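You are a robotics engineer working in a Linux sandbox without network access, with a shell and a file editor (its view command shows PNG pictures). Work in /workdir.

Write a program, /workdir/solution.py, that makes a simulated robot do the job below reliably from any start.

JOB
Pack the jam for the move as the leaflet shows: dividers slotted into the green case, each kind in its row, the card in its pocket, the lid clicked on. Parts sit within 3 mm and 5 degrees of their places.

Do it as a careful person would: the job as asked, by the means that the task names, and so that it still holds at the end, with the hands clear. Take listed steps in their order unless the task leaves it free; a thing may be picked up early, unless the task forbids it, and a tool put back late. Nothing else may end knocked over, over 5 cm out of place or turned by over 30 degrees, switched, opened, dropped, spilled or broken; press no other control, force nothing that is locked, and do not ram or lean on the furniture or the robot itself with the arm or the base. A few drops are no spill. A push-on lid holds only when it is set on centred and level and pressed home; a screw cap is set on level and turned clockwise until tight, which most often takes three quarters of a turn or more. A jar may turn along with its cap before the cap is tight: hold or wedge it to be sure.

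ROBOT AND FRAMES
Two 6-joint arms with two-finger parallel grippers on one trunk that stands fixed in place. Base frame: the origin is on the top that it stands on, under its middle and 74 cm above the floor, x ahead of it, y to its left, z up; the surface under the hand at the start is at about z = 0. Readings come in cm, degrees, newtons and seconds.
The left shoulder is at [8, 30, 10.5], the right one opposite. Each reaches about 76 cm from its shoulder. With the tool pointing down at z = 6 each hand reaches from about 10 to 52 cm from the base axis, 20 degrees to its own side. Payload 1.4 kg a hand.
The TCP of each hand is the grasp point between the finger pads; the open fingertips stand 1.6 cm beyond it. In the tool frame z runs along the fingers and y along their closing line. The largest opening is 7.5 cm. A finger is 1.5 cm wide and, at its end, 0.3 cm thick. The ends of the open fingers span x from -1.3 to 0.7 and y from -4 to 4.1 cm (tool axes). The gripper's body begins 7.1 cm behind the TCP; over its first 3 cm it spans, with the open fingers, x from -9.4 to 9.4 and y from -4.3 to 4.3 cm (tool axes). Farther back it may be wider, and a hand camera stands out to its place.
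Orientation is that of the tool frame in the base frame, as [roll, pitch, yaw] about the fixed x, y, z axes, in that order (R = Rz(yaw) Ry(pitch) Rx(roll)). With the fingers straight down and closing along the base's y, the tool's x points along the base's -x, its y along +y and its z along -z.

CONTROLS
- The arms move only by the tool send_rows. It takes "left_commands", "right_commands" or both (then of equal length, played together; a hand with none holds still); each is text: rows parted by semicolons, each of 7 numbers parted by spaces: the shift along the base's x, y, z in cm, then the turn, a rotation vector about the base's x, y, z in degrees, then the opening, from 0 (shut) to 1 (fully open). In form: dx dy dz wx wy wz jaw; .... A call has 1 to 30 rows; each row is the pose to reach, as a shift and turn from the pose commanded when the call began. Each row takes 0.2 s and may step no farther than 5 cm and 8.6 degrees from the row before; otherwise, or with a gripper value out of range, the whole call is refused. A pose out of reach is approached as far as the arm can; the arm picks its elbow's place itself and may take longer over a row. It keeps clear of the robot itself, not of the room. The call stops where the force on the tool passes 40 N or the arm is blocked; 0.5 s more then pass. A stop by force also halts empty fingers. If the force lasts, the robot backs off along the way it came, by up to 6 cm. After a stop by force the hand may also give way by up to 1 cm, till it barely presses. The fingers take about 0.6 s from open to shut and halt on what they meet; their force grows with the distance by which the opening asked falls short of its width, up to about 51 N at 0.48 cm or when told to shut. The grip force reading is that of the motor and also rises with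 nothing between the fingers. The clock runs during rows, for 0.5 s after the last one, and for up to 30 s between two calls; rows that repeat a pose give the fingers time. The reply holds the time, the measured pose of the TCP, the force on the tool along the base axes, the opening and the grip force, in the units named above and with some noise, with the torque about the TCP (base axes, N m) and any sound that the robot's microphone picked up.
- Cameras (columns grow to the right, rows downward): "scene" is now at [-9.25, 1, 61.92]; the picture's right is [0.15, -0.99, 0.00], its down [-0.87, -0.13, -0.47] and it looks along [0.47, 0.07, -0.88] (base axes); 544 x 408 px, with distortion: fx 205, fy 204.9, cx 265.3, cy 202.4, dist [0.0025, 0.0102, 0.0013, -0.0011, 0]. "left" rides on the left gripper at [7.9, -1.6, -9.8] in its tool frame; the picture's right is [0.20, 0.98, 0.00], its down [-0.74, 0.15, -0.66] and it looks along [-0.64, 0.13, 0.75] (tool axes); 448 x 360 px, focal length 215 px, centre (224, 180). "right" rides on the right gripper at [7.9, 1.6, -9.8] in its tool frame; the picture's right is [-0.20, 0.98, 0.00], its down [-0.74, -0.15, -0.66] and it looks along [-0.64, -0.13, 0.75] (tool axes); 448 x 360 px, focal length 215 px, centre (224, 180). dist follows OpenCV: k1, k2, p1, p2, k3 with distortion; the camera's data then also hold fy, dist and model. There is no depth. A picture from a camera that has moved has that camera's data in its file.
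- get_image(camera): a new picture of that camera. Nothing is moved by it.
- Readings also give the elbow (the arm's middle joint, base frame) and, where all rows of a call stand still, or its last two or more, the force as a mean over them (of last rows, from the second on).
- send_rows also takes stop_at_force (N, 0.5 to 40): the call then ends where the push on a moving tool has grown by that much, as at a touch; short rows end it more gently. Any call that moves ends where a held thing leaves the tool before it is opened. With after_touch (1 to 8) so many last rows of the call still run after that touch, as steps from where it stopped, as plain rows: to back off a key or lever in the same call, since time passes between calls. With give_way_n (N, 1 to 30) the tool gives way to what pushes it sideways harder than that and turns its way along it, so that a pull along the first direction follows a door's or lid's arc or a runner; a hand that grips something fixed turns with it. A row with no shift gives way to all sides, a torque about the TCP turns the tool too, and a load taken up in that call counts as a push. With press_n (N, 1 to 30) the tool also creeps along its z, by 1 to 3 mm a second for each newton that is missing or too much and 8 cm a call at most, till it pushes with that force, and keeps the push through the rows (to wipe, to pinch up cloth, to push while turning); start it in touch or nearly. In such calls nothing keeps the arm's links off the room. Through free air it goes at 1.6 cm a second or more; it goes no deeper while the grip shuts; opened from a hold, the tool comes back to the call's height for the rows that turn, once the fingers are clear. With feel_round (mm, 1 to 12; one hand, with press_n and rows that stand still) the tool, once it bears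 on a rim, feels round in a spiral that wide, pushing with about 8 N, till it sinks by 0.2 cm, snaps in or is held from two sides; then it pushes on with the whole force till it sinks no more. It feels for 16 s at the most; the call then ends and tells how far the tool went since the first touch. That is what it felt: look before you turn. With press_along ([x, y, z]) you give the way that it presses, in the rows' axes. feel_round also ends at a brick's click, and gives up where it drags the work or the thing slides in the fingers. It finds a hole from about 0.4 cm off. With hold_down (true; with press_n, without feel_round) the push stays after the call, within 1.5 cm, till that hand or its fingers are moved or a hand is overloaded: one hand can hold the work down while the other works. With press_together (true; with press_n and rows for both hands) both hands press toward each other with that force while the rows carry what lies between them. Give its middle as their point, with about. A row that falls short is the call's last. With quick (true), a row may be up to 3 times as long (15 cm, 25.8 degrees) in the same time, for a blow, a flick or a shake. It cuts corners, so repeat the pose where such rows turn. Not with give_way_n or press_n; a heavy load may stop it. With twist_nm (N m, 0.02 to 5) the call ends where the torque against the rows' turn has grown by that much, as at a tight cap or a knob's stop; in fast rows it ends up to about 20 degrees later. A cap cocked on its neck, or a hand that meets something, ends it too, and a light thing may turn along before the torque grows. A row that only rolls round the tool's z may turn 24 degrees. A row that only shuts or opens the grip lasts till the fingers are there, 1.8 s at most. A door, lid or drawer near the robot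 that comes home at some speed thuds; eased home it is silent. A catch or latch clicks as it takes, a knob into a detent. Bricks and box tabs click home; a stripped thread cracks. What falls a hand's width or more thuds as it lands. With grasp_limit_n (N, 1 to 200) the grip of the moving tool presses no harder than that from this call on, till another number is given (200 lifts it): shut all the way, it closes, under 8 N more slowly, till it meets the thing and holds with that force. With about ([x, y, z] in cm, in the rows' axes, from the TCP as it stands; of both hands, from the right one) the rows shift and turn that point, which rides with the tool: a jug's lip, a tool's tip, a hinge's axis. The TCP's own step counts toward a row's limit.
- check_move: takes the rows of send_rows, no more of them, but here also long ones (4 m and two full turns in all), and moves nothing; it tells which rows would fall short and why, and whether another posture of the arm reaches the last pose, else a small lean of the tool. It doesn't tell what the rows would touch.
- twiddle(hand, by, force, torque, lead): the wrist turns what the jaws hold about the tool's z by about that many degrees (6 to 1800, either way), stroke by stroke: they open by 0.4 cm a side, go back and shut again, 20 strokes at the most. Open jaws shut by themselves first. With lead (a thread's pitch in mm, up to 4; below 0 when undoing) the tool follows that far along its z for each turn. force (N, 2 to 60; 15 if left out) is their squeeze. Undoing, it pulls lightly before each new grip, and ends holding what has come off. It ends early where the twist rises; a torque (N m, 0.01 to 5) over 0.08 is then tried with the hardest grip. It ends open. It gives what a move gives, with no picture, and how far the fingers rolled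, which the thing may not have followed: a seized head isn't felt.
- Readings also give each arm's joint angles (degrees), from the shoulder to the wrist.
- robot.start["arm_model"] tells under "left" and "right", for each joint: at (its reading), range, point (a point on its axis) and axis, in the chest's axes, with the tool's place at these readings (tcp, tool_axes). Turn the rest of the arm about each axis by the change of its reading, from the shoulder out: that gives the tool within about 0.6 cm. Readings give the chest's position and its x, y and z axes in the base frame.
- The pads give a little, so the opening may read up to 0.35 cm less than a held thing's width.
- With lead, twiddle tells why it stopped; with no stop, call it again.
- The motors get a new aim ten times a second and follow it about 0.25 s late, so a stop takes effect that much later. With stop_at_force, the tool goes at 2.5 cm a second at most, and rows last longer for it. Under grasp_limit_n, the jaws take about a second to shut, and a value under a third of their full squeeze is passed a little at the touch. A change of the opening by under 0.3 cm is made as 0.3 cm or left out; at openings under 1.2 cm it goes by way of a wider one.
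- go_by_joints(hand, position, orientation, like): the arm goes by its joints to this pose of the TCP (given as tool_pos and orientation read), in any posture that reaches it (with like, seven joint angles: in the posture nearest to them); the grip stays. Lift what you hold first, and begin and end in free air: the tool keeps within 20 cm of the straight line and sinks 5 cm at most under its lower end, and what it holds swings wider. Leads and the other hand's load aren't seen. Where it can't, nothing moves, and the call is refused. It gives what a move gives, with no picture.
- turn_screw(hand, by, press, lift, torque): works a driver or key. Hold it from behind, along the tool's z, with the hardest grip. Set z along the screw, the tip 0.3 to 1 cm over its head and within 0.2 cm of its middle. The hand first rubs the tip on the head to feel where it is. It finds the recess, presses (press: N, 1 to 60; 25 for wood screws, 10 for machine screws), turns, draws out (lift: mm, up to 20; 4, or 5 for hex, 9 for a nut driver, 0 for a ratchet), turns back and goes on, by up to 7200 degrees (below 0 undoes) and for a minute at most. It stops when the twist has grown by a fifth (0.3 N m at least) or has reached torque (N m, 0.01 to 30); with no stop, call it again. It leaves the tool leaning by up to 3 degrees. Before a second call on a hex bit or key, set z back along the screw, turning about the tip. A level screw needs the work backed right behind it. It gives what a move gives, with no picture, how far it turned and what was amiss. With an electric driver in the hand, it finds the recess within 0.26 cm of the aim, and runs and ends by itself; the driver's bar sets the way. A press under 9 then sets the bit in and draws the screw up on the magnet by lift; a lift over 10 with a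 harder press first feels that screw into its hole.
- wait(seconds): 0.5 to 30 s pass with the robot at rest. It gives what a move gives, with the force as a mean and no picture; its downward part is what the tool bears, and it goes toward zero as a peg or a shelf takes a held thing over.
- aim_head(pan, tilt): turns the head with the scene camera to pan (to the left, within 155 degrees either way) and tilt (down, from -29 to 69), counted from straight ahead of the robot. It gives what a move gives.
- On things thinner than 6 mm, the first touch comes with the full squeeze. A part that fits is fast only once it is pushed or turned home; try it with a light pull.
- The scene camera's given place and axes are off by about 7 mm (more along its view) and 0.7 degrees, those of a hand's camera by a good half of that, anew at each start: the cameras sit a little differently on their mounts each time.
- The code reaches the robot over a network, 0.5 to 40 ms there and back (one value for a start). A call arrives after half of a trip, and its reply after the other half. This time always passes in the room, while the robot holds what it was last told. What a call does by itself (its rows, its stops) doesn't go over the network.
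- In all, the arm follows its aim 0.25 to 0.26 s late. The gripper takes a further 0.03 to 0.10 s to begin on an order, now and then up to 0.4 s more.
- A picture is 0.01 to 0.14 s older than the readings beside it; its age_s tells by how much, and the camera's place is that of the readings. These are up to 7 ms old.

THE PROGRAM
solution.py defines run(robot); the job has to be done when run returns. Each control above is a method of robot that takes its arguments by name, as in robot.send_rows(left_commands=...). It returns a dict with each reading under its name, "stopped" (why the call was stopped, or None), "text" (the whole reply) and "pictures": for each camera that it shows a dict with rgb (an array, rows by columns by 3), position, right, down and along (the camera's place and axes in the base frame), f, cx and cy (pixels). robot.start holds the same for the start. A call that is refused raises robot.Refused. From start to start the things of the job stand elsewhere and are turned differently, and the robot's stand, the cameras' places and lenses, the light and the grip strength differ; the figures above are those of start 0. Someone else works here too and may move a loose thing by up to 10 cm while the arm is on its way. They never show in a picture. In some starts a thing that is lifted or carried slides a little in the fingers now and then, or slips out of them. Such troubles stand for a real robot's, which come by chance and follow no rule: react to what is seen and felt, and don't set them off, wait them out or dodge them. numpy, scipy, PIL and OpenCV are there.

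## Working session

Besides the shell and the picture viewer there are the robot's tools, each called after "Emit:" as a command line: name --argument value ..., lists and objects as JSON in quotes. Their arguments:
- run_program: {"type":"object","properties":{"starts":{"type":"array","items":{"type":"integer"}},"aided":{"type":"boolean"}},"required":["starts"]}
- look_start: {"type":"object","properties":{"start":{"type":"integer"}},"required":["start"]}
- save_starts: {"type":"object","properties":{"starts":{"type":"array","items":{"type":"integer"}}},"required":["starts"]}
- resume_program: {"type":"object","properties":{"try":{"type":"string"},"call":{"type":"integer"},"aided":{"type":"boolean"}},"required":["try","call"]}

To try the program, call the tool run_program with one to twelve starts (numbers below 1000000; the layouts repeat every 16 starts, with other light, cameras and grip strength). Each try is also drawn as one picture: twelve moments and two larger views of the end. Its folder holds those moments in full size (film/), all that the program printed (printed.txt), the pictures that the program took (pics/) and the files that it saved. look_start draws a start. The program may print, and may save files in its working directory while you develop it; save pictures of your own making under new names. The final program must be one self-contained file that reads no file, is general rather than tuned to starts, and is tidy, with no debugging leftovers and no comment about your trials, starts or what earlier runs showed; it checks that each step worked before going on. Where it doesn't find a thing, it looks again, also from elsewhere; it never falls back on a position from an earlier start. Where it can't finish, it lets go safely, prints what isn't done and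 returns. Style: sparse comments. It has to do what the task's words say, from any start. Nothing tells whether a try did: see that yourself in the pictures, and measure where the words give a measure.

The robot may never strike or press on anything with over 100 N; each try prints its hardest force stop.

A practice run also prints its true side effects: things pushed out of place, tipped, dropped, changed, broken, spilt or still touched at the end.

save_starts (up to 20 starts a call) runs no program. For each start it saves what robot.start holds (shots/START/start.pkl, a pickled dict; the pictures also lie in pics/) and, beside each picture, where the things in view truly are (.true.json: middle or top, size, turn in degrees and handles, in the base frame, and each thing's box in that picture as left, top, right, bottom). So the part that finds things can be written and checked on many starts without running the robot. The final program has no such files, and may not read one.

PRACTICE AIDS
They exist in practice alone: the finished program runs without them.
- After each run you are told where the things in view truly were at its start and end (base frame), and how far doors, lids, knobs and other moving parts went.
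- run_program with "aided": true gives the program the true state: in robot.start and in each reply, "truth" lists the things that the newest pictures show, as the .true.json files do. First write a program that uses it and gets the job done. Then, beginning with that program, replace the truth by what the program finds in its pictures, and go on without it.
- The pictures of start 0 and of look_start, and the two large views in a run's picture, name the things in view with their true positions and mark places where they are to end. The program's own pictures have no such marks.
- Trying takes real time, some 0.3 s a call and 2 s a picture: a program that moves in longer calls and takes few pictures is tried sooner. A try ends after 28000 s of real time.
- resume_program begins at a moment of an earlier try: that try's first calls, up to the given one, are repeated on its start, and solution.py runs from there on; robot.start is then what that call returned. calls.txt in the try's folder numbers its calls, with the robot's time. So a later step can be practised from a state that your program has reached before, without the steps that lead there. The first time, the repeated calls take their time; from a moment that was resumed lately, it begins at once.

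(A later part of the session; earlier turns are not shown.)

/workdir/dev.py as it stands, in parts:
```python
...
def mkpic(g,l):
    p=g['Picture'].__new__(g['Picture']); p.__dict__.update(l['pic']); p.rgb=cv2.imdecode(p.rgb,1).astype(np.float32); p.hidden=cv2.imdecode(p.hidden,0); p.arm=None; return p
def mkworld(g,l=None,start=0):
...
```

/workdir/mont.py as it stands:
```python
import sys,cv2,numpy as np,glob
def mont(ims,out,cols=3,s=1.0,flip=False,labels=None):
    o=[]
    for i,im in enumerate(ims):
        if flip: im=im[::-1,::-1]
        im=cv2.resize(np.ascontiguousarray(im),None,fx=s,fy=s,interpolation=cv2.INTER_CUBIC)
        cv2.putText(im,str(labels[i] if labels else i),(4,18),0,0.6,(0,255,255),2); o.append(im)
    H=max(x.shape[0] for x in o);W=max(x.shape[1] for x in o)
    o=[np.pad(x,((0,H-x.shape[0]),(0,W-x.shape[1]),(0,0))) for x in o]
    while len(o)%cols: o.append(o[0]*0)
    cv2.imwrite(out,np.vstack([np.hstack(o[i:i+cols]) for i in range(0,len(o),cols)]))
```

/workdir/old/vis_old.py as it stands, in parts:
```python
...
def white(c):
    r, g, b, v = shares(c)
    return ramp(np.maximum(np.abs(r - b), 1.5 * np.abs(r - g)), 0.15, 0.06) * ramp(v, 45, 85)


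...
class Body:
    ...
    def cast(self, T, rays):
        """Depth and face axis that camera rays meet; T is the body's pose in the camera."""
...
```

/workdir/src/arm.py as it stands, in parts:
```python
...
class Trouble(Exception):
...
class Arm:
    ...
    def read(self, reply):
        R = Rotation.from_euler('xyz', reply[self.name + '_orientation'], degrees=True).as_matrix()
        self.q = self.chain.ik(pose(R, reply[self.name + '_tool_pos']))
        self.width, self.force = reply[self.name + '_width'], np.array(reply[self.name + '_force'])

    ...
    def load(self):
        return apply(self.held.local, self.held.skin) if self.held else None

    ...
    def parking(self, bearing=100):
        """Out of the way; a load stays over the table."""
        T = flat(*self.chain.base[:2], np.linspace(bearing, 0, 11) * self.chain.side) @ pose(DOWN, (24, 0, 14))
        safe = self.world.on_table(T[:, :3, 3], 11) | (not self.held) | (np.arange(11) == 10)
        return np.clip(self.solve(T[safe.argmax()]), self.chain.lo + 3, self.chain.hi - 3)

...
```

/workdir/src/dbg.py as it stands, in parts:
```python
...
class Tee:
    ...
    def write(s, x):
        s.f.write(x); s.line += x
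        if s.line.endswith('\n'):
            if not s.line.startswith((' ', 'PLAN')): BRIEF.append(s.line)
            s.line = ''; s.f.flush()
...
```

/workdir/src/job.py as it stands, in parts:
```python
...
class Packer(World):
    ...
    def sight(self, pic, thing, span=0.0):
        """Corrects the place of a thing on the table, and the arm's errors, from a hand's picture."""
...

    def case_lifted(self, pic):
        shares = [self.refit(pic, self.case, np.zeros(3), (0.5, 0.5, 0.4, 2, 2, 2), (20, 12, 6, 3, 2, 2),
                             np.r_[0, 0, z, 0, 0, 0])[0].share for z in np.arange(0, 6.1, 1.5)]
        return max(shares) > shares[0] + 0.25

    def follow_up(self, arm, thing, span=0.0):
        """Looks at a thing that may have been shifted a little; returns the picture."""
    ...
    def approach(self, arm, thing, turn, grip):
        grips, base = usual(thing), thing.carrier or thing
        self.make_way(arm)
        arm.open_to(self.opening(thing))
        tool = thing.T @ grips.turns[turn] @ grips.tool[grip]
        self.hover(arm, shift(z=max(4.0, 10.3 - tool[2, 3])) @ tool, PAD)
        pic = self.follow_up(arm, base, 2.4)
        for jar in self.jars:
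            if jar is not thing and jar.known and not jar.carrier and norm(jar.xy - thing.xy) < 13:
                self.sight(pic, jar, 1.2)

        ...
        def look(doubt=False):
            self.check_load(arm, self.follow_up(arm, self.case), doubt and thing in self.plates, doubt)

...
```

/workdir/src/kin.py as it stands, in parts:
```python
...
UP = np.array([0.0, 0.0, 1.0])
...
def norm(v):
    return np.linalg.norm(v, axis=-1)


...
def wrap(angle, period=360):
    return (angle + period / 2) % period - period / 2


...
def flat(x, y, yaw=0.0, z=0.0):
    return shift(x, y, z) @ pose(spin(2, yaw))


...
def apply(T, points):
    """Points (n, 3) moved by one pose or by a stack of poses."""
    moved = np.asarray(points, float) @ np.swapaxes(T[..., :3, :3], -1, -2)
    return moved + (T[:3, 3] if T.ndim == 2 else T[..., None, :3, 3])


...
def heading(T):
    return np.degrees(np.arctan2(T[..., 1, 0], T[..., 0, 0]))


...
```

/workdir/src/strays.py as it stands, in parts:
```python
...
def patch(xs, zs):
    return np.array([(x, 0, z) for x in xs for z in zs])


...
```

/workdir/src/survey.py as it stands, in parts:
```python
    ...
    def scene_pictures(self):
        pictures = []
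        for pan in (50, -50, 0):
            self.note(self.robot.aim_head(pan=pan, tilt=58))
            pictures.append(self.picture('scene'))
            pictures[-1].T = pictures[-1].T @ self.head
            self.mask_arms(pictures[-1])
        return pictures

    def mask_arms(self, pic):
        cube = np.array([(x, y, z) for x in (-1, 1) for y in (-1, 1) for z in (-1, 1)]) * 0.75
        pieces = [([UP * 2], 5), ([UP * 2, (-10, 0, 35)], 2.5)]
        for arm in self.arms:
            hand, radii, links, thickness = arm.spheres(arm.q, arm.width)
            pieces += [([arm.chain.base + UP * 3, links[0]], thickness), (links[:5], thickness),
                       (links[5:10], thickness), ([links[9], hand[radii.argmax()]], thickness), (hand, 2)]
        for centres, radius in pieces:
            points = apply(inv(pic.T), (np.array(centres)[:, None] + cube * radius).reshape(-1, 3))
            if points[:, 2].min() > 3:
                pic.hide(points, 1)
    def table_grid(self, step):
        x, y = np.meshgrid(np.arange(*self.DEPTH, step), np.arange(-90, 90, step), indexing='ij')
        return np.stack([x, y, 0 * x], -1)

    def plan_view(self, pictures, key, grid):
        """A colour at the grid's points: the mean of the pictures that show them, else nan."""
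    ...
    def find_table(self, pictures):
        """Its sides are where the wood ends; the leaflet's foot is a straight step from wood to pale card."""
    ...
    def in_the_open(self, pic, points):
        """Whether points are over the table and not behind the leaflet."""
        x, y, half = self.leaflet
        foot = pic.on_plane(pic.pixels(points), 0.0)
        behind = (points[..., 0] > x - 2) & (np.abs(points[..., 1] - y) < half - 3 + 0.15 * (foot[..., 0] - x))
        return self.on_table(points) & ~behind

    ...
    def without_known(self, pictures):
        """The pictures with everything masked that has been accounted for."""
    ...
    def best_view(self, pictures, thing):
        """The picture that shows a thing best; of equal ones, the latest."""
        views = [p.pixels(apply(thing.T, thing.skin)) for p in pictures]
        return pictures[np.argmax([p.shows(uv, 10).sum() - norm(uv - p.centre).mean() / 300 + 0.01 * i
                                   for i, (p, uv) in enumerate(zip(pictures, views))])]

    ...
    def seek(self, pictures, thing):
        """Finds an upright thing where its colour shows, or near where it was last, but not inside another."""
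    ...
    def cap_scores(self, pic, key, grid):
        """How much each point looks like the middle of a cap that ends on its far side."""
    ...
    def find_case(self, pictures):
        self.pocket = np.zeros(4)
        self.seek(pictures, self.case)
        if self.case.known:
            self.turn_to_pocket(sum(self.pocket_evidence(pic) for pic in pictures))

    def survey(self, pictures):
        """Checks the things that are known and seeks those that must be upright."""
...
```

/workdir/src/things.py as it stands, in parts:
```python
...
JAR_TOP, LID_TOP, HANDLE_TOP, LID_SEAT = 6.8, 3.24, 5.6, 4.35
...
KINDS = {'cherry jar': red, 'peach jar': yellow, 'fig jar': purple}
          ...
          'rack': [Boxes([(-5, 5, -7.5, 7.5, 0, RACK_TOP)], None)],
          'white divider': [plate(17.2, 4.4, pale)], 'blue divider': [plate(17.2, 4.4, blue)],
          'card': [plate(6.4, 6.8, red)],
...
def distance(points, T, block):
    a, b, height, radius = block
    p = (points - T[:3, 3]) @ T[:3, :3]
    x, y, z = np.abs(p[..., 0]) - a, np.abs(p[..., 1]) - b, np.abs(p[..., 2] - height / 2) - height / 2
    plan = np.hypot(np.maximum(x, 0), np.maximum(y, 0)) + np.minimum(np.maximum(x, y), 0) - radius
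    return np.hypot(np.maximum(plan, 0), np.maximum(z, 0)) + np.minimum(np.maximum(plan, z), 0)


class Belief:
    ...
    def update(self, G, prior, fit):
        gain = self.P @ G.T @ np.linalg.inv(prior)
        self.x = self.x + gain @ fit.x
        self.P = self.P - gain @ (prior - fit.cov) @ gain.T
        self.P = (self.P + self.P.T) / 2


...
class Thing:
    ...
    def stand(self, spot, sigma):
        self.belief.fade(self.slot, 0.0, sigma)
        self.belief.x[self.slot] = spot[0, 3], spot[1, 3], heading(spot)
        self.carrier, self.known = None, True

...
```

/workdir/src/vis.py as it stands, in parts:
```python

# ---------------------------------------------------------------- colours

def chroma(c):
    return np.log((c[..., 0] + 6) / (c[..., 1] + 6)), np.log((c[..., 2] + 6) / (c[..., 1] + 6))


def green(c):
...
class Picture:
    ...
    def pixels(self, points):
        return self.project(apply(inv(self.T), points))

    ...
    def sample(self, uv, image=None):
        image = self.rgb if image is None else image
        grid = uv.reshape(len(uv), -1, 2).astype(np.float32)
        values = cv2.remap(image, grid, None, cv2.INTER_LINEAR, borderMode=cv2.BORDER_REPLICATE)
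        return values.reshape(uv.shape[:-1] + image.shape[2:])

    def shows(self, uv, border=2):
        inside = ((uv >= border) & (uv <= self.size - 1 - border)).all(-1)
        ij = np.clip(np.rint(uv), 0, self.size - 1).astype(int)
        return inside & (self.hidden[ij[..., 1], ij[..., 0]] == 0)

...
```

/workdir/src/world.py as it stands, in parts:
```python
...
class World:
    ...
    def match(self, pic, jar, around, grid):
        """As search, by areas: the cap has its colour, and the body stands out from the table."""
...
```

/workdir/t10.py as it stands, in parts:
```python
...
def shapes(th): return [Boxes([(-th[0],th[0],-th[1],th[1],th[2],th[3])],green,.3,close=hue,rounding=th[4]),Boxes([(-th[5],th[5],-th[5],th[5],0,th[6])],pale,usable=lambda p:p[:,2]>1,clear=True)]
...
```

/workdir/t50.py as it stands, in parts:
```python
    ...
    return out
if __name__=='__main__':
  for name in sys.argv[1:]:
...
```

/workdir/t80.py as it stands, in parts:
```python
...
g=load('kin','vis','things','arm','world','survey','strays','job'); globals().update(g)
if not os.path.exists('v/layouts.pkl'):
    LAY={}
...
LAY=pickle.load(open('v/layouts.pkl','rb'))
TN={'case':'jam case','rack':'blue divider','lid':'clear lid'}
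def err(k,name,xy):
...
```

```bash
cd /workdir && cat > t82.py <<'EOF'
from dev import *
import os
g=load('kin','vis'); globals().update(g)
rows={}
for d in sorted(glob.glob('runs/*/pics')):
    s=int(d.split('start')[1].split('/')[0]); fs=sorted(glob.glob(d+'/*scene.png'),key=lambda f:int(os.path.basename(f).split('_')[0]))
    if len(fs)<8: continue
    out=[]
    for f in fs[1:7]:
        j=json.load(open(f[:-4]+'.json')); j['rgb']=cv2.imread(f)[:,:,::-1]; p=Picture(j)
        x,y=np.meshgrid(np.arange(5,45,1.),np.arange(-45,45,1.)); uv=p.pixels(np.stack([x,y,0*x],-1)); c=p.sample(uv)[p.shows(uv)]
        r,b=chroma(c); m=b<np.percentile(b,70); out.append([np.median(r[m]),np.median(b[m]),np.median(c[m].mean(-1))])
    rows[s]=(d,np.array(out))
A=np.array([v[1].mean(0) for v in rows.values()]); S=np.array(list(rows))
print(len(A),'mean',A.mean(0),'sd',A.std(0),'within sd',np.mean([v[1].std(0) for v in rows.values()],0))
for i in range(3):
    o=np.argsort(A[:,i]); print('low',[(S[k].item(),round(A[k,i].item(),2)) for k in o[:6]],'high',[(S[k].item(),round(A[k,i].item(),2)) for k in o[-6:]])
print(128,rows[128][1])
pickle.dump(rows,open('v/cast.pkl','wb'))
EOF
python t82.py; cat src/arm.py
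```

```text
124 mean [  0.19  -0.31 139.47] sd [ 0.03  0.04 16.64] within sd [0.   0.01 3.77]
low [(31, 0.11), (90, 0.11), (3, 0.12), (134, 0.12), (111, 0.13), (99, 0.13)] high [(6, 0.24), (165, 0.25), (65, 0.26), (47, 0.26), (121, 0.3), (128, 0.33)]
low [(65, -0.41), (128, -0.41), (6, -0.39), (130, -0.38), (23, -0.37), (18, -0.37)] high [(134, -0.24), (77, -0.24), (54, -0.24), (3, -0.23), (129, -0.23), (90, -0.23)]
low [(65, 101.14), (38, 101.98), (117, 102.98), (24, 108.6), (53, 109.55), (122, 113.25)] high [(77, 166.01), (57, 168.66), (97, 169.53), (19, 172.02), (52, 187.9), (46, 200.46)]
128 [[  0.34  -0.41 123.11]
 [  0.33  -0.39 131.49]
 [  0.33  -0.41 120.9 ]
 [  0.34  -0.42 128.57]
 [  0.33  -0.39 133.32]
 [  0.34  -0.41 127.5 ]]


# ---------------------------------------------------------------- arms

PAD, TIP = np.array([-0.05, 0, 0.85]), np.array([0.45, 0, 1.55])


class Trouble(Exception):
    pass


class Lost(Trouble):
    def __init__(self, thing, how='is not where it was'):
        super().__init__('the %s %s' % (thing.name, how))
        self.thing = thing


def fingers(points, width):
    """Points of the +y finger, given from its pad, on both fingers."""
    points = np.add(points, [0, width / 2, 0])
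    return np.vstack([points, points * [1, -1, 1]])


class Arm:
    """Moves one arm. Joint angles q are as read; poses are the best guess of the true ones."""
    STIFFNESS = np.array([80, 80, 80, 10, 10, 10])
    FRICTION = np.array([0.25, 0.25, 0.3, 0.3, 0.35, 0.45])
    PLAY = np.array([0.14, 0, 0, 0, 0.06, 0.03])
    RIPPLE = np.array([0.07, 0.08, 0.1, 0.15, 0.12, 0.15])
    SHAKE = np.outer(np.linspace(0.6, 0, 6) * [1, -1, 1, -1, 1, -1], [1, 1, -1, 1, 1, 1])
    MOUNT = pose(Rotation.from_matrix([[-0.2028, -0.7385, -0.643], [0.9792, -0.153, -0.1332],
                                       [0, -0.6567, 0.7541]]).as_matrix(), [7.86, 1.62, -9.72])
    FINGER = np.array([(0.57, 0.28, 1.52), (0.6, 0.75, -1.23), (0.62, 2.53, -5.5), (0.62, 2.53, -7),
                       (0.32, 0.01, 1.55), (-0.98, -0.03, 0.97), (-5.67, 0.28, -4.22)])
    FINGER_SKIN = np.array([(0.45, 0.28, 1.5), (0.45, 0, 1.5), (-1, 0.35, 0.95), (0.6, 0.5, 0.2), (0.6, 0.75, -1.2),
                            (0.6, 1.3, -2.6), (0.6, 1.9, -4), (0.6, 2.5, -5.5), (-2, 0.5, -0.2), (-3.2, 0.8, -1.5),
                            (-4.4, 1.3, -2.9), (-5.7, 1.8, -4.2), (-2.5, 2, -4.5)])
    BODY = np.array([(x, y, -8.2, 2.2) for x in (-1.5, -7) for y in (-4, 0, 4)]
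                    + [(-4.4, 0, -11.5, 4.5), (-4.4, 0, -16, 4), (3, 0, -11.5, 1.5)])

    # Detours: a height, and the share of the way toward a distance from the shoulder.
    ROUTES = [(0, 0, 28), (2, 0, 28), (4, 0, 28), (3, 0.5, 28), (7, 0, 28), (7, 0.5, 28), (7, 1, 28), (12, 0, 28),
              (12, 1, 28), (17, 1, 28), (4, 0.5, 18), (4, 1, 18)]

    def __init__(self, world, name):
        self.world, self.name, self.belief = world, name, world.belief
        self.chain = Chain(world.robot.start['arm_model'][name])
        self.slot = self.belief.add(np.r_[np.zeros(12), 0.3, 0.15, 0.9, np.zeros(6)],
                                    np.r_[[4] * 6, [0.5] * 9, self.RIPPLE])
        self.mount = self.MOUNT
        if name == 'left':
            self.mount = np.diag([1, -1, 1, 1]) @ self.MOUNT @ np.diag([-1, 1, 1, 1])
        self.read(world.robot.start)
        self.aim, self.command, self.q_seen = self.chain.fk(self.q), self.q, self.q
        self.jaw, self.squeeze, self.held, self.held_width = 1.0, 200, None, 0.0
        self.slack, self.bias, self.lift, self.failures = np.zeros(6), np.zeros(6), 0.0, []

    def read(self, reply):
        R = Rotation.from_euler('xyz', reply[self.name + '_orientation'], degrees=True).as_matrix()
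        self.q = self.chain.ik(pose(R, reply[self.name + '_tool_pos']))
        self.width, self.force = reply[self.name + '_width'], np.array(reply[self.name + '_force'])

    # The true joint angles differ from the readings by offsets, slopes, sag and a local ripple.

    def error(self, q, x=None):
        x = self.belief.x[self.slot] if x is None else x
        T, joints = self.chain.links(q)
        reach = norm((joints - self.chain.base)[..., :2])
        mass = 0.82 * reach[..., 3] + 0.18 * norm((T[..., :3, 3] - self.chain.base)[..., :2])
        lever = np.stack([mass + 0.6 * reach[..., 1], mass - reach[..., 1], mass - reach[..., 2]], -1)
        sag = (x[..., 12:15] * lever / [40, 25, 8]) @ np.eye(6)[1:4]
        return x[..., :6] + x[..., 6:12] * (q - [0, 10, 90, 70, 0, 0]) / 60 + sag + x[..., 15:]

    def true_q(self, x=None):
        return self.q + self.error(self.q, x) - self.PLAY * self.slack

    @property
    def T(self):
        return self.chain.fk(self.true_q())

    def forward(self, q):
        return self.chain.links(q + self.error(q))

    def solve(self, T):
        q = self.chain.ik(T)
        return q - self.error(q - self.belief.x[self.slot[:6]])

    def solve_leaning(self, T, pivot, margin=1.5, most=45):
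        """Joint angles for poses T, leant outward about `pivot` (tool frame) as far as reach needs."""
        point = T[..., :3, :3] @ pivot + T[..., :3, 3]
        away = point - self.chain.base
        bearing = spin(2, np.degrees(np.arctan2(away[..., 1], away[..., 0])))[..., None, :, :]
        leans = most * np.linspace(0, 1, 16) ** 2
        R = bearing @ spin(1, -leans) @ np.swapaxes(bearing, -1, -2) @ T[..., None, :3, :3]
        q = self.solve(pose(R, point[..., None, :] - R @ pivot))
        ok = self.chain.margin(q) > margin
        first = ok.argmax(-1)
        return (np.take_along_axis(q, first[..., None, None], -2)[..., 0, :],
                np.where(ok.any(-1), leans[first], np.inf))

    def hand(self, width):
        """Centres and radii of spheres that stand for the hand, in the tool frame."""
        tips = fingers(self.FINGER_SKIN, width)
        hand = np.vstack([np.c_[tips, np.zeros(len(tips))], self.BODY, np.r_[self.mount[:3, 3] + [0.4, 0, -0.8], 1.9]])
        return hand[:, :3], hand[:, 3]

    def spheres(self, q, width):
        """Centres and radii for the hand, then the same for the upper arm, the forearm and the wrist."""
        (T, joints), (hand, radii) = self.forward(q), self.hand(width)
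        steps = np.linspace(0, 1, 5)[:, None]
        links = np.concatenate([joints[..., i:i + 1, :] * (1 - steps) + joints[..., i + 1:i + 2, :] * steps
                                for i in range(3)], -2)
        return apply(T, hand), radii, links, 4.5

    def clearance(self, q, width=None, ignore=(), load=None, floor=0.0):
        """Least distance of the arm and its load (points in the tool frame) from everything else."""
        hand, radii, links, thickness = self.spheres(q, self.width if width is None else width)
        if load is not None:
            hand = np.concatenate([hand, apply(self.forward(q)[0], load)], -2)
            radii = np.r_[radii, np.zeros(len(load))]
        own = norm(hand[..., None, :] - links[..., None, :4, :]).min(-1) - thickness - 1
        room = np.minimum(np.minimum(self.world.room(hand, ignore, self), own), hand[..., 2] - floor) - radii
        far = self.world.room(links[..., 3:, :], ignore, self) - thickness
        return np.minimum(room.min(-1), far.min(-1))

    def cramp(self, q):
        """A cost for postures that fold the camera toward the upper arm, where the robot may stop short."""
        T, joints = self.forward(q)
        upper = np.linspace(joints[..., 0, :], joints[..., 1, :], 9)
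        return np.maximum(9.5 - norm(upper - (T @ self.mount)[..., :3, 3]).min(0), 0)

    def strain(self, q):
        """How awkward postures are; infinite at the joints' limits."""
        margin = self.chain.margin(q)
        return np.where(margin > 2, 4 / np.maximum(margin, 2) + (q[..., 4] / 30) ** 2 + (q[..., 5] / 127) ** 2, np.inf)

    def misgiving(self, tool):
        """An extra cost for tool poses like those at which a grasp has failed."""
        return sum(6 * np.exp(-(((tool - T) / [1, 1, 1, 5]) ** 2).sum((-1, -2))) for T in self.failures)

    def load(self):
        return apply(self.held.local, self.held.skin) if self.held else None

    # Motion

    def give(self, q):
        """How far the soft joints yield to each newton that the pads bear, in degrees."""
        height = (self.chain.fk(q[..., None, :] + np.eye(7, 6) * 1e-3) @ np.r_[PAD, 1])[..., 2]
        return np.degrees(np.degrees(height[..., :6] - height[..., 6:]) * 10 / self.STIFFNESS)

    def send(self, path, lift=None):
        """Commands rows of joint angles and upward forces; returns why the robot stopped, if it did."""
        lift = np.full(len(path), self.lift) if lift is None else lift
        aims = np.clip(path + self.give(path) * lift[:, None], self.chain.lo + 0.3, self.chain.hi - 0.3)
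        for chunk in np.array_split(np.arange(len(path)), -(-len(path) // 20)):
            part, poses, before = path[chunk], moved(self.chain.fk(aims[chunk]), self.bias), self.q
            rows = np.c_[gap(self.aim, poses), np.full(len(part), self.jaw)]
            text = '; '.join(' '.join('%.3f' % value for value in row) for row in rows)
            reply = self.world.robot.send_rows(**{self.name + '_commands': text})
            self.world.note(reply)
            for step in np.diff(np.vstack([before, part[:-3], self.q]), axis=0):
                self.slack = np.clip(self.slack + step / np.maximum(self.PLAY, 0.05), -1, 1)
            stop = reply['stopped'] or next((key for key in reply if 'out of reach' in key), None)
            if stop:
                self.aim, self.command, self.bias = self.chain.fk(self.q), self.q, np.zeros(6)
            else:
                self.aim, self.command = poses[-1], part[-1]
            for arm in self.world.arms:
                told = arm is self and 'left the tool' in (stop or '')
                if arm.held and (told or arm.width < max(arm.held_width - 0.6, 0.07)):
                    raise Lost(arm.drop(), 'slipped out of the fingers')
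            if stop:
                return stop
        return None

    def drop(self):
        thing, self.held, self.lift = self.held, None, 0.0
        thing.lose()
        self.open_to(self.width + 1.4)
        return thing

    def follow(self, waypoints, speed):
        """Eases through joint waypoints, leading each joint by its friction."""
        knots = np.vstack([self.command, waypoints])
        fine = np.linspace(0, len(knots) - 1, 30 * len(knots))
        dense = np.stack([np.interp(fine, np.arange(len(knots)), column) for column in knots.T], 1)
        poses = self.chain.fk(dense)
        steps = gap(poses[:-1], poses[1:])
        length = np.r_[0, np.cumsum(np.maximum(norm(steps[:, :3]), norm(steps[:, 3:]) / 1.8) / speed + 1e-9)]
        rows = np.arange(int(length[-1]) + 3)
        pace = np.cumsum(np.minimum(np.minimum(rows + 1, len(rows) - rows), 2.5))
        path = np.stack([np.interp(pace / pace[-1] * length[-1], length, column) for column in dense.T], 1)
        trend = path - np.vstack([self.q, self.q, self.q, path])[:len(path)]
        return self.send(path + (self.FRICTION + self.PLAY) * np.tanh(trend / 0.1))

    def line(self, T, pivot=np.zeros(3), speed=2.0):
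        """Takes `pivot` (tool frame) straight to its place at pose T, leaning only where it must."""
        start = self.T @ pose(p=pivot)
        step = gap(start, T @ pose(p=pivot))
        parts = np.linspace(0, 1, int(norm(step[:3]) + norm(step[3:]) / 5) + 2)[1:]
        poses = np.array([moved(start, step * part) for part in parts]) @ pose(p=-pivot)
        path, lean = self.solve_leaning(poses, pivot)
        if np.isinf(lean).any():
            raise Trouble('the %s arm is at the end of its reach' % self.name)
        return self.follow(path, speed)

    def short_of(self, q):
        return norm(gap(self.chain.fk(self.q), self.chain.fk(q)) / [1, 1, 1, 3, 3, 3]) > 0.6

    def realign(self):
        """After a stop the robot's own aim is uncertain; in free air it is where the shaken arm comes to rest."""
        if self.short_of(self.command) and not self.send(self.command + self.SHAKE):
            self.aim = moved(self.aim, gap(self.chain.fk(self.command), self.chain.fk(self.q)))
            self.follow([self.command], 1.0)

    def settle(self, T, pivot=np.zeros(3), within=0.08, tries=4):
        """Shakes the joints free of their friction until the readings put the tool at T."""
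        goal = self.solve_leaning(T, pivot)[0]
        want = self.chain.fk(goal)
        if self.short_of(goal):
            self.line(T, pivot)
        for attempt in range(tries + 1):
            now = self.chain.fk(self.q - self.PLAY * self.slack)
            off = norm(gap(now @ pose(p=pivot), want @ pose(p=pivot)) * [1, 1, 0.6, 0.1, 0.1, 0.13])
            if off < within or attempt == tries:
                return off
            self.bias = self.bias + np.clip(0.7 * gap(now, want), -0.3, 0.3) * (attempt > 0)
            self.send(goal + self.SHAKE)

    def travel(self, goal):
        """Goes to joint angles by the shortest of some lifted routes that keeps clear."""
        def lifted(q, height, pull, radius):
            T = self.forward(q)[0]
            inward = (self.chain.base - T[:3, 3]) * [1, 1, 0]
            T = pose(p=UP * height + inward * pull * (1 - radius / norm(inward))) @ T
            via, lean = self.solve_leaning(T, np.zeros(3), 3)
            return via if np.isfinite(lean) else q

        best, load, ignore = (-np.inf, None), self.load(), [self.held]
        ends = self.clearance(np.array([self.q, goal]), None, ignore, load, JAR_TOP)
        for route in self.ROUTES:
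            knots = np.array([self.q, lifted(self.q, *route), lifted(goal, *route), goal])
            path = np.vstack([np.linspace(a, b, n) for a, b, n in zip(knots, knots[1:], (6, 40, 6))])
            tips = self.forward(path)[0][:, :3, 3]
            wanted = np.minimum(2.0, np.minimum(ends[0] - 0.2 + 0.2 * norm(tips - tips[0]),
                                                ends[1] - 0.2 + 0.2 * norm(tips - tips[-1])))
            spare = (self.clearance(path, None, ignore, load, JAR_TOP) - wanted).min()
            if spare > best[0]:
                best = spare, knots
            if spare >= 0:
                break
        if best[0] < -1.2:
            raise Trouble('the %s arm has no free way' % self.name)
        self.bias = np.zeros(6)
        stop = self.follow(best[1][1:], 3.0 if self.held else 4.0)
        if stop:
            raise Trouble('the %s arm was stopped: %s' % (self.name, stop))
        self.realign()

    def open_to(self, width, squeeze=200):
        limit = {'grasp_limit_n': squeeze} if squeeze != self.squeeze else {}
        self.jaw, self.squeeze = min(width / 7.5, 1.0), squeeze
        rows = '; '.join(['0 0 0 0 0 0 %.3f' % self.jaw] * 2)
        self.world.note(self.world.robot.send_rows(**{self.name + '_commands': rows}, **limit))

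    def parking(self, bearing=100):
        """Out of the way; a load stays over the table."""
        T = flat(*self.chain.base[:2], np.linspace(bearing, 0, 11) * self.chain.side) @ pose(DOWN, (24, 0, 14))
        safe = self.world.on_table(T[:, :3, 3], 11) | (not self.held) | (np.arange(11) == 10)
        return np.clip(self.solve(T[safe.argmax()]), self.chain.lo + 3, self.chain.hi - 3)

    def park(self, bearing=100):
        if np.abs(self.parking(bearing) - self.q).max() > 8:
            self.travel(self.parking(bearing))

    # The hand camera

    def calibrate_camera(self):
        """Finds how the camera sits on its mount from the fingers' edges at three openings."""
        start, prior, x = self.mount, np.diag([0.35, 0.35, 0.5, 0.35, 0.35, 0.35]) ** 2, np.zeros(6)
        near = -self.chain.side
        for width in (7.5, 4.2, 1.6):
            self.open_to(width)
            pic = self.world.picture(self.name)
            edges = [(a, b, n, side) for a, b, n in ((0, 1, 12), (1, 2, 24)) for side in (1, -1)]
            edges += [(6, 5, 24, -near), (5, 4, 3, -near)] * (width > 3.5) + [(6, 5, 24, near)] * (width > 7)
            points, ways = [], []
            for a, b, n, side in edges:
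                a, b = (self.FINGER[[a, b]] + [0, self.width / 2, 0]) * [1, side, 1]
                points.append(a + np.linspace(0.12, 0.88, n)[:, None] * (b - a))
                ways.append(np.tile((b - a) / norm(b - a) * side, (n, 1)))
            points, ways = np.vstack(points), np.vstack(ways)

            def place(y):
                return inv(start @ twist(x + y))

            fit = Fit(pic, lambda y, _: [(dark, points, picture_normals(pic, place(y), points, ways)[1])],
                      place, prior, (25, 20, 14, 10, 5, 3, 2) if not x.any() else (6, 3, 2))
            if fit.share > 0.5:
                x, prior = x + fit.x, fit.cov + np.eye(6) * 1e-5
        self.mount = start @ twist(x)
        return x.any()

    def look(self):
        """A picture from the hand, with the gripper masked."""
        pic = self.world.picture(self.name)
        self.belief.fade(self.slot[15:], 0.9 * np.exp(-norm(self.q - self.q_seen) / 30), self.RIPPLE)
        self.q_seen, pic.T, pic.arm = self.q, self.T @ self.mount, self
        pic.hidden[283:] = 1
        F = self.FINGER
        for part in ([F[0], F[1], F[4], F[5], F[0] * [1, 0, 1], F[1] * [1, 0, 1], F[5] + [0, 0.35, 0], (-3, 0, -1.3)],
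                     [F[1], F[2], F[3], F[6], F[1] * [1, 0, 1], F[3] * [1, 0, 1], (-3, 0, -1.3), (-5.7, 1.5, -5)]):
            for finger in np.split(fingers(part, self.width), 2):
                pic.hide(apply(inv(self.mount), finger), 2)
        return pic
```

```bash
cd /workdir && python - <<'EOF'
import re
p='src/survey.py'; s=open(p).read()
s=s.replace("""            self.mask_arms(pictures[-1])
        return pictures
""","""            self.mask_arms(pictures[-1])
        self.balance(pictures)
        return pictures

    def balance(self, pictures):
        \"\"\"Takes the colour cast out of pictures, by the wood in the middle of the table; highlights stay white.\"\"\"
        grid = self.table_grid(1.0)[11:51, 45:135]
        r, b = (self.plan_view(pictures, lambda c: chroma(c)[i], grid) for i in (0, 1))
        wood = b <= np.nanpercentile(b, 70)
        gain = np.exp([WOOD[0] - np.median(r[wood]), 0, WOOD[1] - np.median(b[wood])])
        for pic in pictures:
            pic.rgb = (pic.rgb * (gain + (1 - gain) * (pic.rgb / 255) ** 6)).astype(np.float32)
""")
open(p,'w').write(s)
p='src/vis.py'; s=open(p).read()
s=s.replace("""# ---------------------------------------------------------------- colours

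""","""# ---------------------------------------------------------------- colours

WOOD = 0.19, -0.31  # The table's chroma without a colour cast.


""")
open(p,'w').write(s)
EOF
cat > t83.py <<'EOF'
# scene survey margins with / without white balance
from rerun import *
import rerun
from multiprocessing import Pool
g=load('kin','vis','things','arm','world','survey','strays','job'); globals().update(g)
LAY=pickle.load(open('v/layouts.pkl','rb')); ROWS=pickle.load(open('v/cast.pkl','rb'))
TN={'case':'jam case','rack':'blue divider','lid':'clear lid'}
def err(k,name,xy):
    n=TN.get(name,name.replace(' jar',' jam jar')); return min(norm(np.array(t['centre'][:2])-xy) for t in LAY[k].values() if t['name']==n)
def rack_true(k):
    W,B=([np.array(t['centre'][:2]) for t in LAY[k].values() if t['name']==n][:2] for n in('white divider','blue divider'))
    y=np.mean(W,0)-np.mean(B,0); y/=norm(y); return flat(*(np.mean(W,0)-4.5*y),np.degrees(np.arctan2(-y[0],y[1])))
def world(s):
    run=ROWS[s][0]; fs=sorted(glob.glob(run+'/*scene.png'),key=lambda f:int(os.path.basename(f).split('_')[0]))[1:]
    w=mkworld(g,None,s if os.path.exists(f'shots/{s}') else s%16)
    def picture(cam):
        f=fs.pop(0); j=json.load(open(f[:-4]+'.json')); j['rgb']=cv2.imread(f)[:,:,::-1]; return Picture(j)
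    w.picture=picture; w.note=lambda r:None; w.robot.aim_head=lambda **k:None
    return w
def one(a):
    s,bal=a; k=s%16; w=world(s); log=[]; se=w.search; R=rack_true(k)
    if not bal: w.balance=lambda p:None
    def search(pic,thing,around,span,*a):
        r=se(pic,thing,around,span,*a)
        if span==0.9: log.append((thing.name,r[0],err(k,thing.name,r[1][:2,3])))
        return r
    w.search=search
    before=w.scene_pictures(); w.find_table(before); w.find_case(before)
    for arm in w.arms: arm.q=arm.parking()
    p=w.scene_pictures(); w.seek(p,w.case); w.find_table(p); p=before+p; w.survey(p)
    out=dict(s=s,bal=bal,sides=w.sides[0],leaflet=w.leaflet[:2],pocket=np.sort(w.pocket)[-1]-np.sort(w.pocket)[-2])
    for n in ('case','lid'):
        L=[l for l in log if l[0]==n]; out[n]=max([l[1] for l in L if l[2]<6],default=0),max([l[1] for l in L if l[2]>=6],default=0)
    out['rackerr']=(norm(w.rack.xy-R[:2,3]),abs(wrap(heading(w.rack.T)-heading(R)))) if w.rack.known else (99,99)
    w.rack.stand(R,(1,1,1)); pic=w.best_view(p,w.rack); w.rack.known=False; pic=w.without_known([pic])[0]; w.rack.known=True
    t,T=se(pic,w.rack,R,1.2,0.3,np.arange(-4,5,2),30)
    out['rack']=t,max(se(pic,w.rack,T@flat(0,y,a),0.6,0.3,(-2,0,2),30)[0] for a in(0,180) for y in range(-6,7,3) if a or y)
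    grid=w.table_grid(0.4)+UP*JAR_TOP; allowed=w.in_the_open(p[-1],grid)
    for th in [w.case]+w.plates: allowed&=distance(grid-UP*4.5,th.T,th.bulk[0])>1.5
    lo,hi=1,0
    for name,key in KINDS.items():
        sc=np.max([w.cap_scores(pic,key,grid) for pic in p],0)*allowed
        for j in w.jars:
            if j.name==name and j.known: d=norm(grid[...,:2]-j.xy); lo=min(lo,sc[d<2].max()); sc=sc*(d>4.4)
        hi=max(hi,sc.max())
    out['jar']=lo,hi; out['err']=max(err(k,t.name,t.xy) for t in [w.case,w.lid]+w.jars if t.known); out['missing']=[t.name for t in w.things if not t.known]
    return out
if __name__=='__main__':
    starts=[int(a) for a in sys.argv[1:]] or sorted(ROWS); res=[]
    for o in Pool(2).imap(one,[(s,b) for s in starts for b in (0,1)]):
        res.append(o); pickle.dump(res,open('v/t83.pkl','wb'))
        if sys.argv[1:]: print({k:np.round(v,2).tolist() if k!='missing' else v for k,v in o.items()},flush=True)
EOF
export OMP_NUM_THREADS=1; time python t83.py 128 121 65 90 134
```

```text
{'s': 128, 'bal': 0, 'sides': -51.0, 'leaflet': [49.0, 9.5], 'pocket': 17.67, 'case': [0.69, 0.18], 'lid': [0.45, 0.12], 'rackerr': [0.21, 0.44], 'rack': [0.36, 0.37], 'jar': [0.51, 0.66], 'err': 5.74, 'missing': []}
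{'s': 128, 'bal': 1, 'sides': -51.0, 'leaflet': [47.5, 9.5], 'pocket': 18.9, 'case': [0.87, 0.18], 'lid': [0.68, 0.19], 'rackerr': [0.11, 0.48], 'rack': [0.52, 0.33], 'jar': [0.67, 0.68], 'err': 5.85, 'missing': []}
{'s': 121, 'bal': 0, 'sides': -41.0, 'leaflet': [51.0, 22.0], 'pocket': 7.7, 'case': [0.81, 0.0], 'lid': [0.61, 0.0], 'rackerr': [6.51, 0.14], 'rack': [0.37, 0.42], 'jar': [0.52, 0.69], 'err': 1.28, 'missing': []}
{'s': 121, 'bal': 1, 'sides': -41.0, 'leaflet': [50.0, 22.0], 'pocket': 7.34, 'case': [0.91, 0.23], 'lid': [0.75, 0.27], 'rackerr': [0.95, 0.02], 'rack': [0.32, 0.29], 'jar': [0.52, 0.62], 'err': 1.3, 'missing': []}
{'s': 65, 'bal': 0, 'sides': -78.5, 'leaflet': [54.0, -17.5], 'pocket': 3.81, 'case': [0.76, 0.17], 'lid': [0.5, 0.19], 'rackerr': [1.72, 0.53], 'rack': [0.46, 0.59], 'jar': [1.0, 0.66], 'err': 2.08, 'missing': []}
{'s': 65, 'bal': 1, 'sides': -78.5, 'leaflet': [53.0, -17.5], 'pocket': 7.04, 'case': [0.83, 0.43], 'lid': [0.61, 0.22], 'rackerr': [1.73, 0.5], 'rack': [0.55, 0.4], 'jar': [1.0, 0.63], 'err': 2.39, 'missing': []}
{'s': 90, 'bal': 0, 'sides': -61.0, 'leaflet': [49.0, 9.0], 'pocket': 15.04, 'case': [0.94, 0.3], 'lid': [0.61, 0.0], 'rackerr': [0.36, 0.03], 'rack': [0.5, 0.35], 'jar': [0.95, 0.66], 'err': 1.04, 'missing': []}
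{'s': 90, 'bal': 1, 'sides': -61.0, 'leaflet': [49.5, 9.0], 'pocket': 20.87, 'case': [0.84, 0.27], 'lid': [0.76, 0.23], 'rackerr': [0.36, 0.07], 'rack': [0.51, 0.33], 'jar': [0.99, 0.71], 'err': 1.03, 'missing': []}
{'s': 134, 'bal': 0, 'sides': -59.5, 'leaflet': [52.5, 3.0], 'pocket': 19.94, 'case': [0.95, 0.14], 'lid': [0.61, 0.0], 'rackerr': [0.91, 0.31], 'rack': [0.49, 0.31], 'jar': [0.99, 0.58], 'err': 4.83, 'missing': []}
{'s': 134, 'bal': 1, 'sides': -59.5, 'leaflet': [52.5, 2.5], 'pocket': 18.15, 'case': [0.91, 0.12], 'lid': [0.76, 0.22], 'rackerr': [0.91, 0.27], 'rack': [0.49, 0.31], 'jar': [0.99, 0.57], 'err': 4.83, 'missing': []}
real	1m24.656s
user	2m41.449s
sys	0m4.179s
```

```bash
cd /workdir; export OMP_NUM_THREADS=1; nohup python t83.py > v/t83.log 2>&1 &
cd /workdir; cat > t84.py <<'EOF'
# colour cast of the hand cameras (wood round the case in the calibration views)
from dev import *
import os
g=load('kin','vis'); globals().update(g)
ROWS=pickle.load(open('v/cast.pkl','rb')); A=[]
for s,(d,_) in ROWS.items():
    for cam in('left','right'):
        fs=sorted(glob.glob(d+'/*%s.png'%cam),key=lambda f:int(os.path.basename(f).split('_')[0]))[3:11]; out=[]
        for f in fs:
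            c=cv2.imread(f)[:200:4,::4,::-1].astype(float).reshape(-1,3); x=np.stack(chroma(c),1); m=np.array([.19,-.31])
            for bw in(.15,.1,.06,.05,.05): w=np.exp(-.5*((x-m)**2).sum(1)/bw**2)*(c.mean(1)>70); m=w@x/w.sum()
            out.append(m)
        if len(out)==8: A.append((s,cam=='left',*np.median(out,0),*np.std(out,0)))
A=np.array(A); print(len(A),A[:,2:].mean(0),A[:,2:4].std(0))
for i in(2,3): o=np.argsort(A[:,i]); print(A[o[:4],:4].tolist().__repr__()[:0],np.round(A[np.r_[o[:4],o[-4:]],:4],2).tolist())
EOF
python t84.py
```

```text
245 [ 0.19 -0.33  0.02  0.03] [0.03 0.04]
 [[38.0, 1.0, 0.02, -0.21], [40.0, 0.0, 0.09, -0.25], [71.0, 0.0, 0.1, -0.28], [125.0, 1.0, 0.1, -0.27], [83.0, 0.0, 0.27, -0.41], [6.0, 0.0, 0.27, -0.41], [130.0, 1.0, 0.27, -0.38], [41.0, 0.0, 0.28, -0.31]]
 [[128.0, 0.0, 0.25, -0.43], [6.0, 0.0, 0.27, -0.41], [18.0, 0.0, 0.24, -0.41], [83.0, 0.0, 0.27, -0.41], [134.0, 1.0, 0.12, -0.24], [113.0, 1.0, 0.13, -0.24], [103.0, 1.0, 0.13, -0.24], [38.0, 1.0, 0.02, -0.21]]
```

```bash
cd /workdir && cat > t85.py <<'EOF'
# collect the first hand picture of the rack before each plate is taken
from dev import *
import re,os
out=[]
for d in sorted(glob.glob('runs/04[2468]_*')+glob.glob('runs/056_*')+glob.glob('runs/03[013]_*')):
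    if not os.path.exists(d+'/debug.txt'): continue
    ns=[]; first=False
    for l in open(d+'/debug.txt'):
        if 'CKPT' in l: first=True
        m=re.match(r'\s+(\d+) see (\w+)',l)
        if m and first:
            first=False
            if m[2]=='rack': ns.append(int(m[1]))
    for f in sorted(glob.glob(d+'/log0[0-3].pkl')):
        out+=[(d[5:],l) for l in pickle.load(open(f,'rb')) if l['n'] in ns and l['tag']!='scene']
print(len(out),len({r for r,_ in out})); pickle.dump(out,open('v/rackpics.pkl','wb'))
EOF
python t85.py
cat > t86.py <<'EOF'
from dev import *
g=load('kin','vis','things','arm','world','survey','strays','job'); globals().update(g)
D=pickle.load(open('v/rackpics.pkl','rb')); res=[]
def colours(w,pic,T):
    total=0
    for p in w.plates:
        if p.carrier is w.rack:
            a,_,h,_=p.bulk[0]; uv=pic.pixels(apply(T@p.local,patch(np.linspace(-.9*a,.9*a,15),(h-.2,h-.6))))
            seen=pic.shows(uv); total+=(p.shapes[0].key(pic.sample(uv))*seen).sum()/max(seen.sum(),10)
    return total
for run,l in D[::int(sys.argv[1])]:
    w=mkworld(g,l); pic=mkpic(g,l); pic.arm=w.arms[l['tag']=='right']
    w.belief.P=np.diag(np.r_[np.full(42,.1),np.tile([.5,.5,3],17)]**2)
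    share=w.sight(pic,w.rack,2.4); n=sum(p.carrier is w.rack for p in w.plates)
    if share<.6: print(run,l['n'],'share',share); continue
    hyp=[flat(0,y,a) for a in(0,180) for y in range(-12,13,3) if (a or y) and not(n==1 and a and y==-12)]
    c0=colours(w,pic,w.rack.T); c1=max(colours(w,pic,w.rack.T@h) for h in hyp)
    s0=w.search(pic,w.rack,w.rack.T,.6,.6,(0,))[0]; s1=max(w.search(pic,w.rack,w.rack.T@h,.6,.6,(0,))[0] for h in hyp)
    res.append((n,share,c0,c1,c0-c1,s0,s1,s0-s1))
res=np.array(res)
for n in range(5,0,-1):
    r=res[res[:,0]==n]; print(n,len(r),'min',r.min(0)[1:],'mean',r.mean(0)[1:],'max',r.max(0)[1:])
EOF
OMP_NUM_THREADS=1 timeout 550 python t86.py 2
```

```text
305 62
031_start32 176 share 0.5846153846153846
031_start38 176 share 0.5538461538461539
033_start53 177 share 0.5692307692307692
042_start71 168 share 0.5538461538461539
042_start77 177 share 0.5076923076923077
046_start80 201 share 0.0
5 31 min [0.91 4.   2.61 0.52 0.69 0.46 0.17] mean [0.95 4.57 2.96 1.61 0.82 0.51 0.32] max [0.98 4.97 3.48 2.29 0.88 0.56 0.39]
4 29 min [0.92 3.33 1.98 1.   0.76 0.42 0.26] mean [0.95 3.64 2.14 1.51 0.85 0.5  0.35] max [0.98 3.99 2.43 1.93 0.92 0.58 0.4 ]
3 31 min [0.89 2.12 1.89 0.12 0.8  0.56 0.14] mean [0.94 2.6  1.99 0.61 0.89 0.66 0.23] max [0.98 3.   2.03 1.   0.93 0.78 0.27]
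2 29 min [0.66 1.52 1.   0.52 0.69 0.37 0.2 ] mean [0.9  1.96 1.   0.96 0.88 0.54 0.34] max [0.98 2.   1.01 1.   0.94 0.73 0.42]
1 27 min [0.6  1.   0.   0.95 0.82 0.   0.78] mean [0.69 1.   0.   1.   0.92 0.03 0.88] max [0.85 1.   0.05 1.   0.96 0.12 0.94]
```

```bash
cd /workdir && python - <<'EOF'
p='src/job.py'; s=open(p).read()
s=s.replace('''    def case_lifted(self, pic):''','''    def tell_slots(self, pic):
        """Makes sure by the plates' colours that the rack is not taken to be a slot on, or the other way round."""
        rack, turns = self.rack, np.arange(-15, 16, 5)
        score, spot = self.search(pic, rack, rack.T, 12, 0.6, np.r_[turns, turns + 180])
        if score > max(0.6, self.search(pic, rack, rack.T, 1.8, 0.6, turns)[0] + 0.1):
            rack.stand(spot, (0.7, 0.7, 3))
            raise Trouble('the rack is not where it was')

    def case_lifted(self, pic):''')
s=s.replace('''        pic = self.follow_up(arm, base, 2.4)
        for jar''','''        if base is self.rack and thing in self.plates[:4]:
            self.tell_slots(arm.look())
        pic = self.follow_up(arm, base, 2.4)
        for jar''')
open(p,'w').write(s)
EOF
cat > t87.py <<'EOF'
from dev import *
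import time
g=load('kin','vis','things','arm','world','survey','strays','job'); globals().update(g)
D=pickle.load(open('v/rackpics.pkl','rb')); res=[]; rng=np.random.default_rng(0); t0=time.time()
for run,l in D[::int(sys.argv[1])]:
    w=mkworld(g,l); pic=mkpic(g,l); pic.arm=w.arms[l['tag']=='right']; n=sum(p.carrier is w.rack for p in w.plates)
    if n<2: continue
    S=[]; se=w.search
    def search(*a): r=se(*a); S.append(r[0]); return r
    w.search=search; T0=w.rack.T; out=[n]
    for plant in (0,1):
        if plant:
            a=rng.choice([0,180]); y=rng.choice([-6,-3,3,6]+[0]*int(a>0)); w.rack.stand(T0@flat(rng.normal()*.5,y+rng.normal()*.3,a+rng.normal()*2),(1,1,1))
        try: w.tell_slots(pic); hit=0
        except Trouble: hit=1
        e=norm(w.rack.xy-T0[:2,3])+abs(wrap(heading(w.rack.T)-heading(T0)))/10
        out+=[hit,S[-2],S[-1],e]
        if hit!=plant or e>2.5: print(run,l['n'],n,'plant',plant,hit,np.array(S[-2:]),'err %.1f'%e,(a,y) if plant else '',flush=True)
    res.append(out)
res=np.array(res); print('t',(time.time()-t0)/len(res)/2)
for n in range(5,1,-1):
    r=res[res[:,0]==n]; print(n,len(r),'min',r.min(0)[1:],'max',r.max(0)[1:])
EOF
OMP_NUM_THREADS=1 timeout 570 python t87.py 4; python -c "
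import pickle;print(len(pickle.load(open('/workdir/v/t83.pkl','rb'))))"
```

```text
030_start17 61 5 plant 1 0 [0.56 0.32] err 24.2 (np.int64(180), np.int64(6))
030_start20 143 2 plant 1 1 [0.63 0.03] err 34.2 (np.int64(0), np.int64(6))
030_start27 89 4 plant 1 0 [0.59 0.21] err 5.8 (np.int64(0), np.int64(6))
030_start28 63 5 plant 1 0 [0.53 0.27] err 6.3 (np.int64(0), np.int64(6))
033_start50 145 2 plant 1 0 [0.54 0.  ] err 23.9 (np.int64(180), np.int64(6))
033_start53 62 5 plant 1 0 [0.57 0.25] err 5.9 (np.int64(0), np.int64(6))
042_start68 145 2 plant 1 0 [0.59 0.  ] err 6.5 (np.int64(0), np.int64(6))
042_start70 96 4 plant 1 0 [0.56 0.26] err 5.6 (np.int64(0), np.int64(6))
042_start73 128 3 plant 1 0 [0.73 0.7 ] err 21.5 (np.int64(180), np.int64(-3))
044_start78 70 5 plant 1 0 [0.57 0.18] err 23.7 (np.int64(180), np.int64(6))
046_start84 97 4 plant 1 0 [0.57 0.25] err 6.2 (np.int64(0), np.int64(6))
t 0.9805063962936401
5 17 min [0.   0.61 0.61 0.   0.   0.53 0.18 0.15] max [ 0.    0.84  0.84  0.    1.    0.87  0.47 24.17]
4 14 min [0.   0.73 0.73 0.   0.   0.56 0.18 0.25] max [0.   0.9  0.9  0.   1.   0.84 0.47 6.22]
3 14 min [0.   0.75 0.75 0.   0.   0.62 0.   0.09] max [ 0.    0.93  0.93  0.    1.    0.93  0.73 21.51]
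2 15 min [0.   0.78 0.78 0.   0.   0.54 0.   0.35] max [ 0.    0.94  0.94  0.    1.    0.94  0.5  34.17]
16
```

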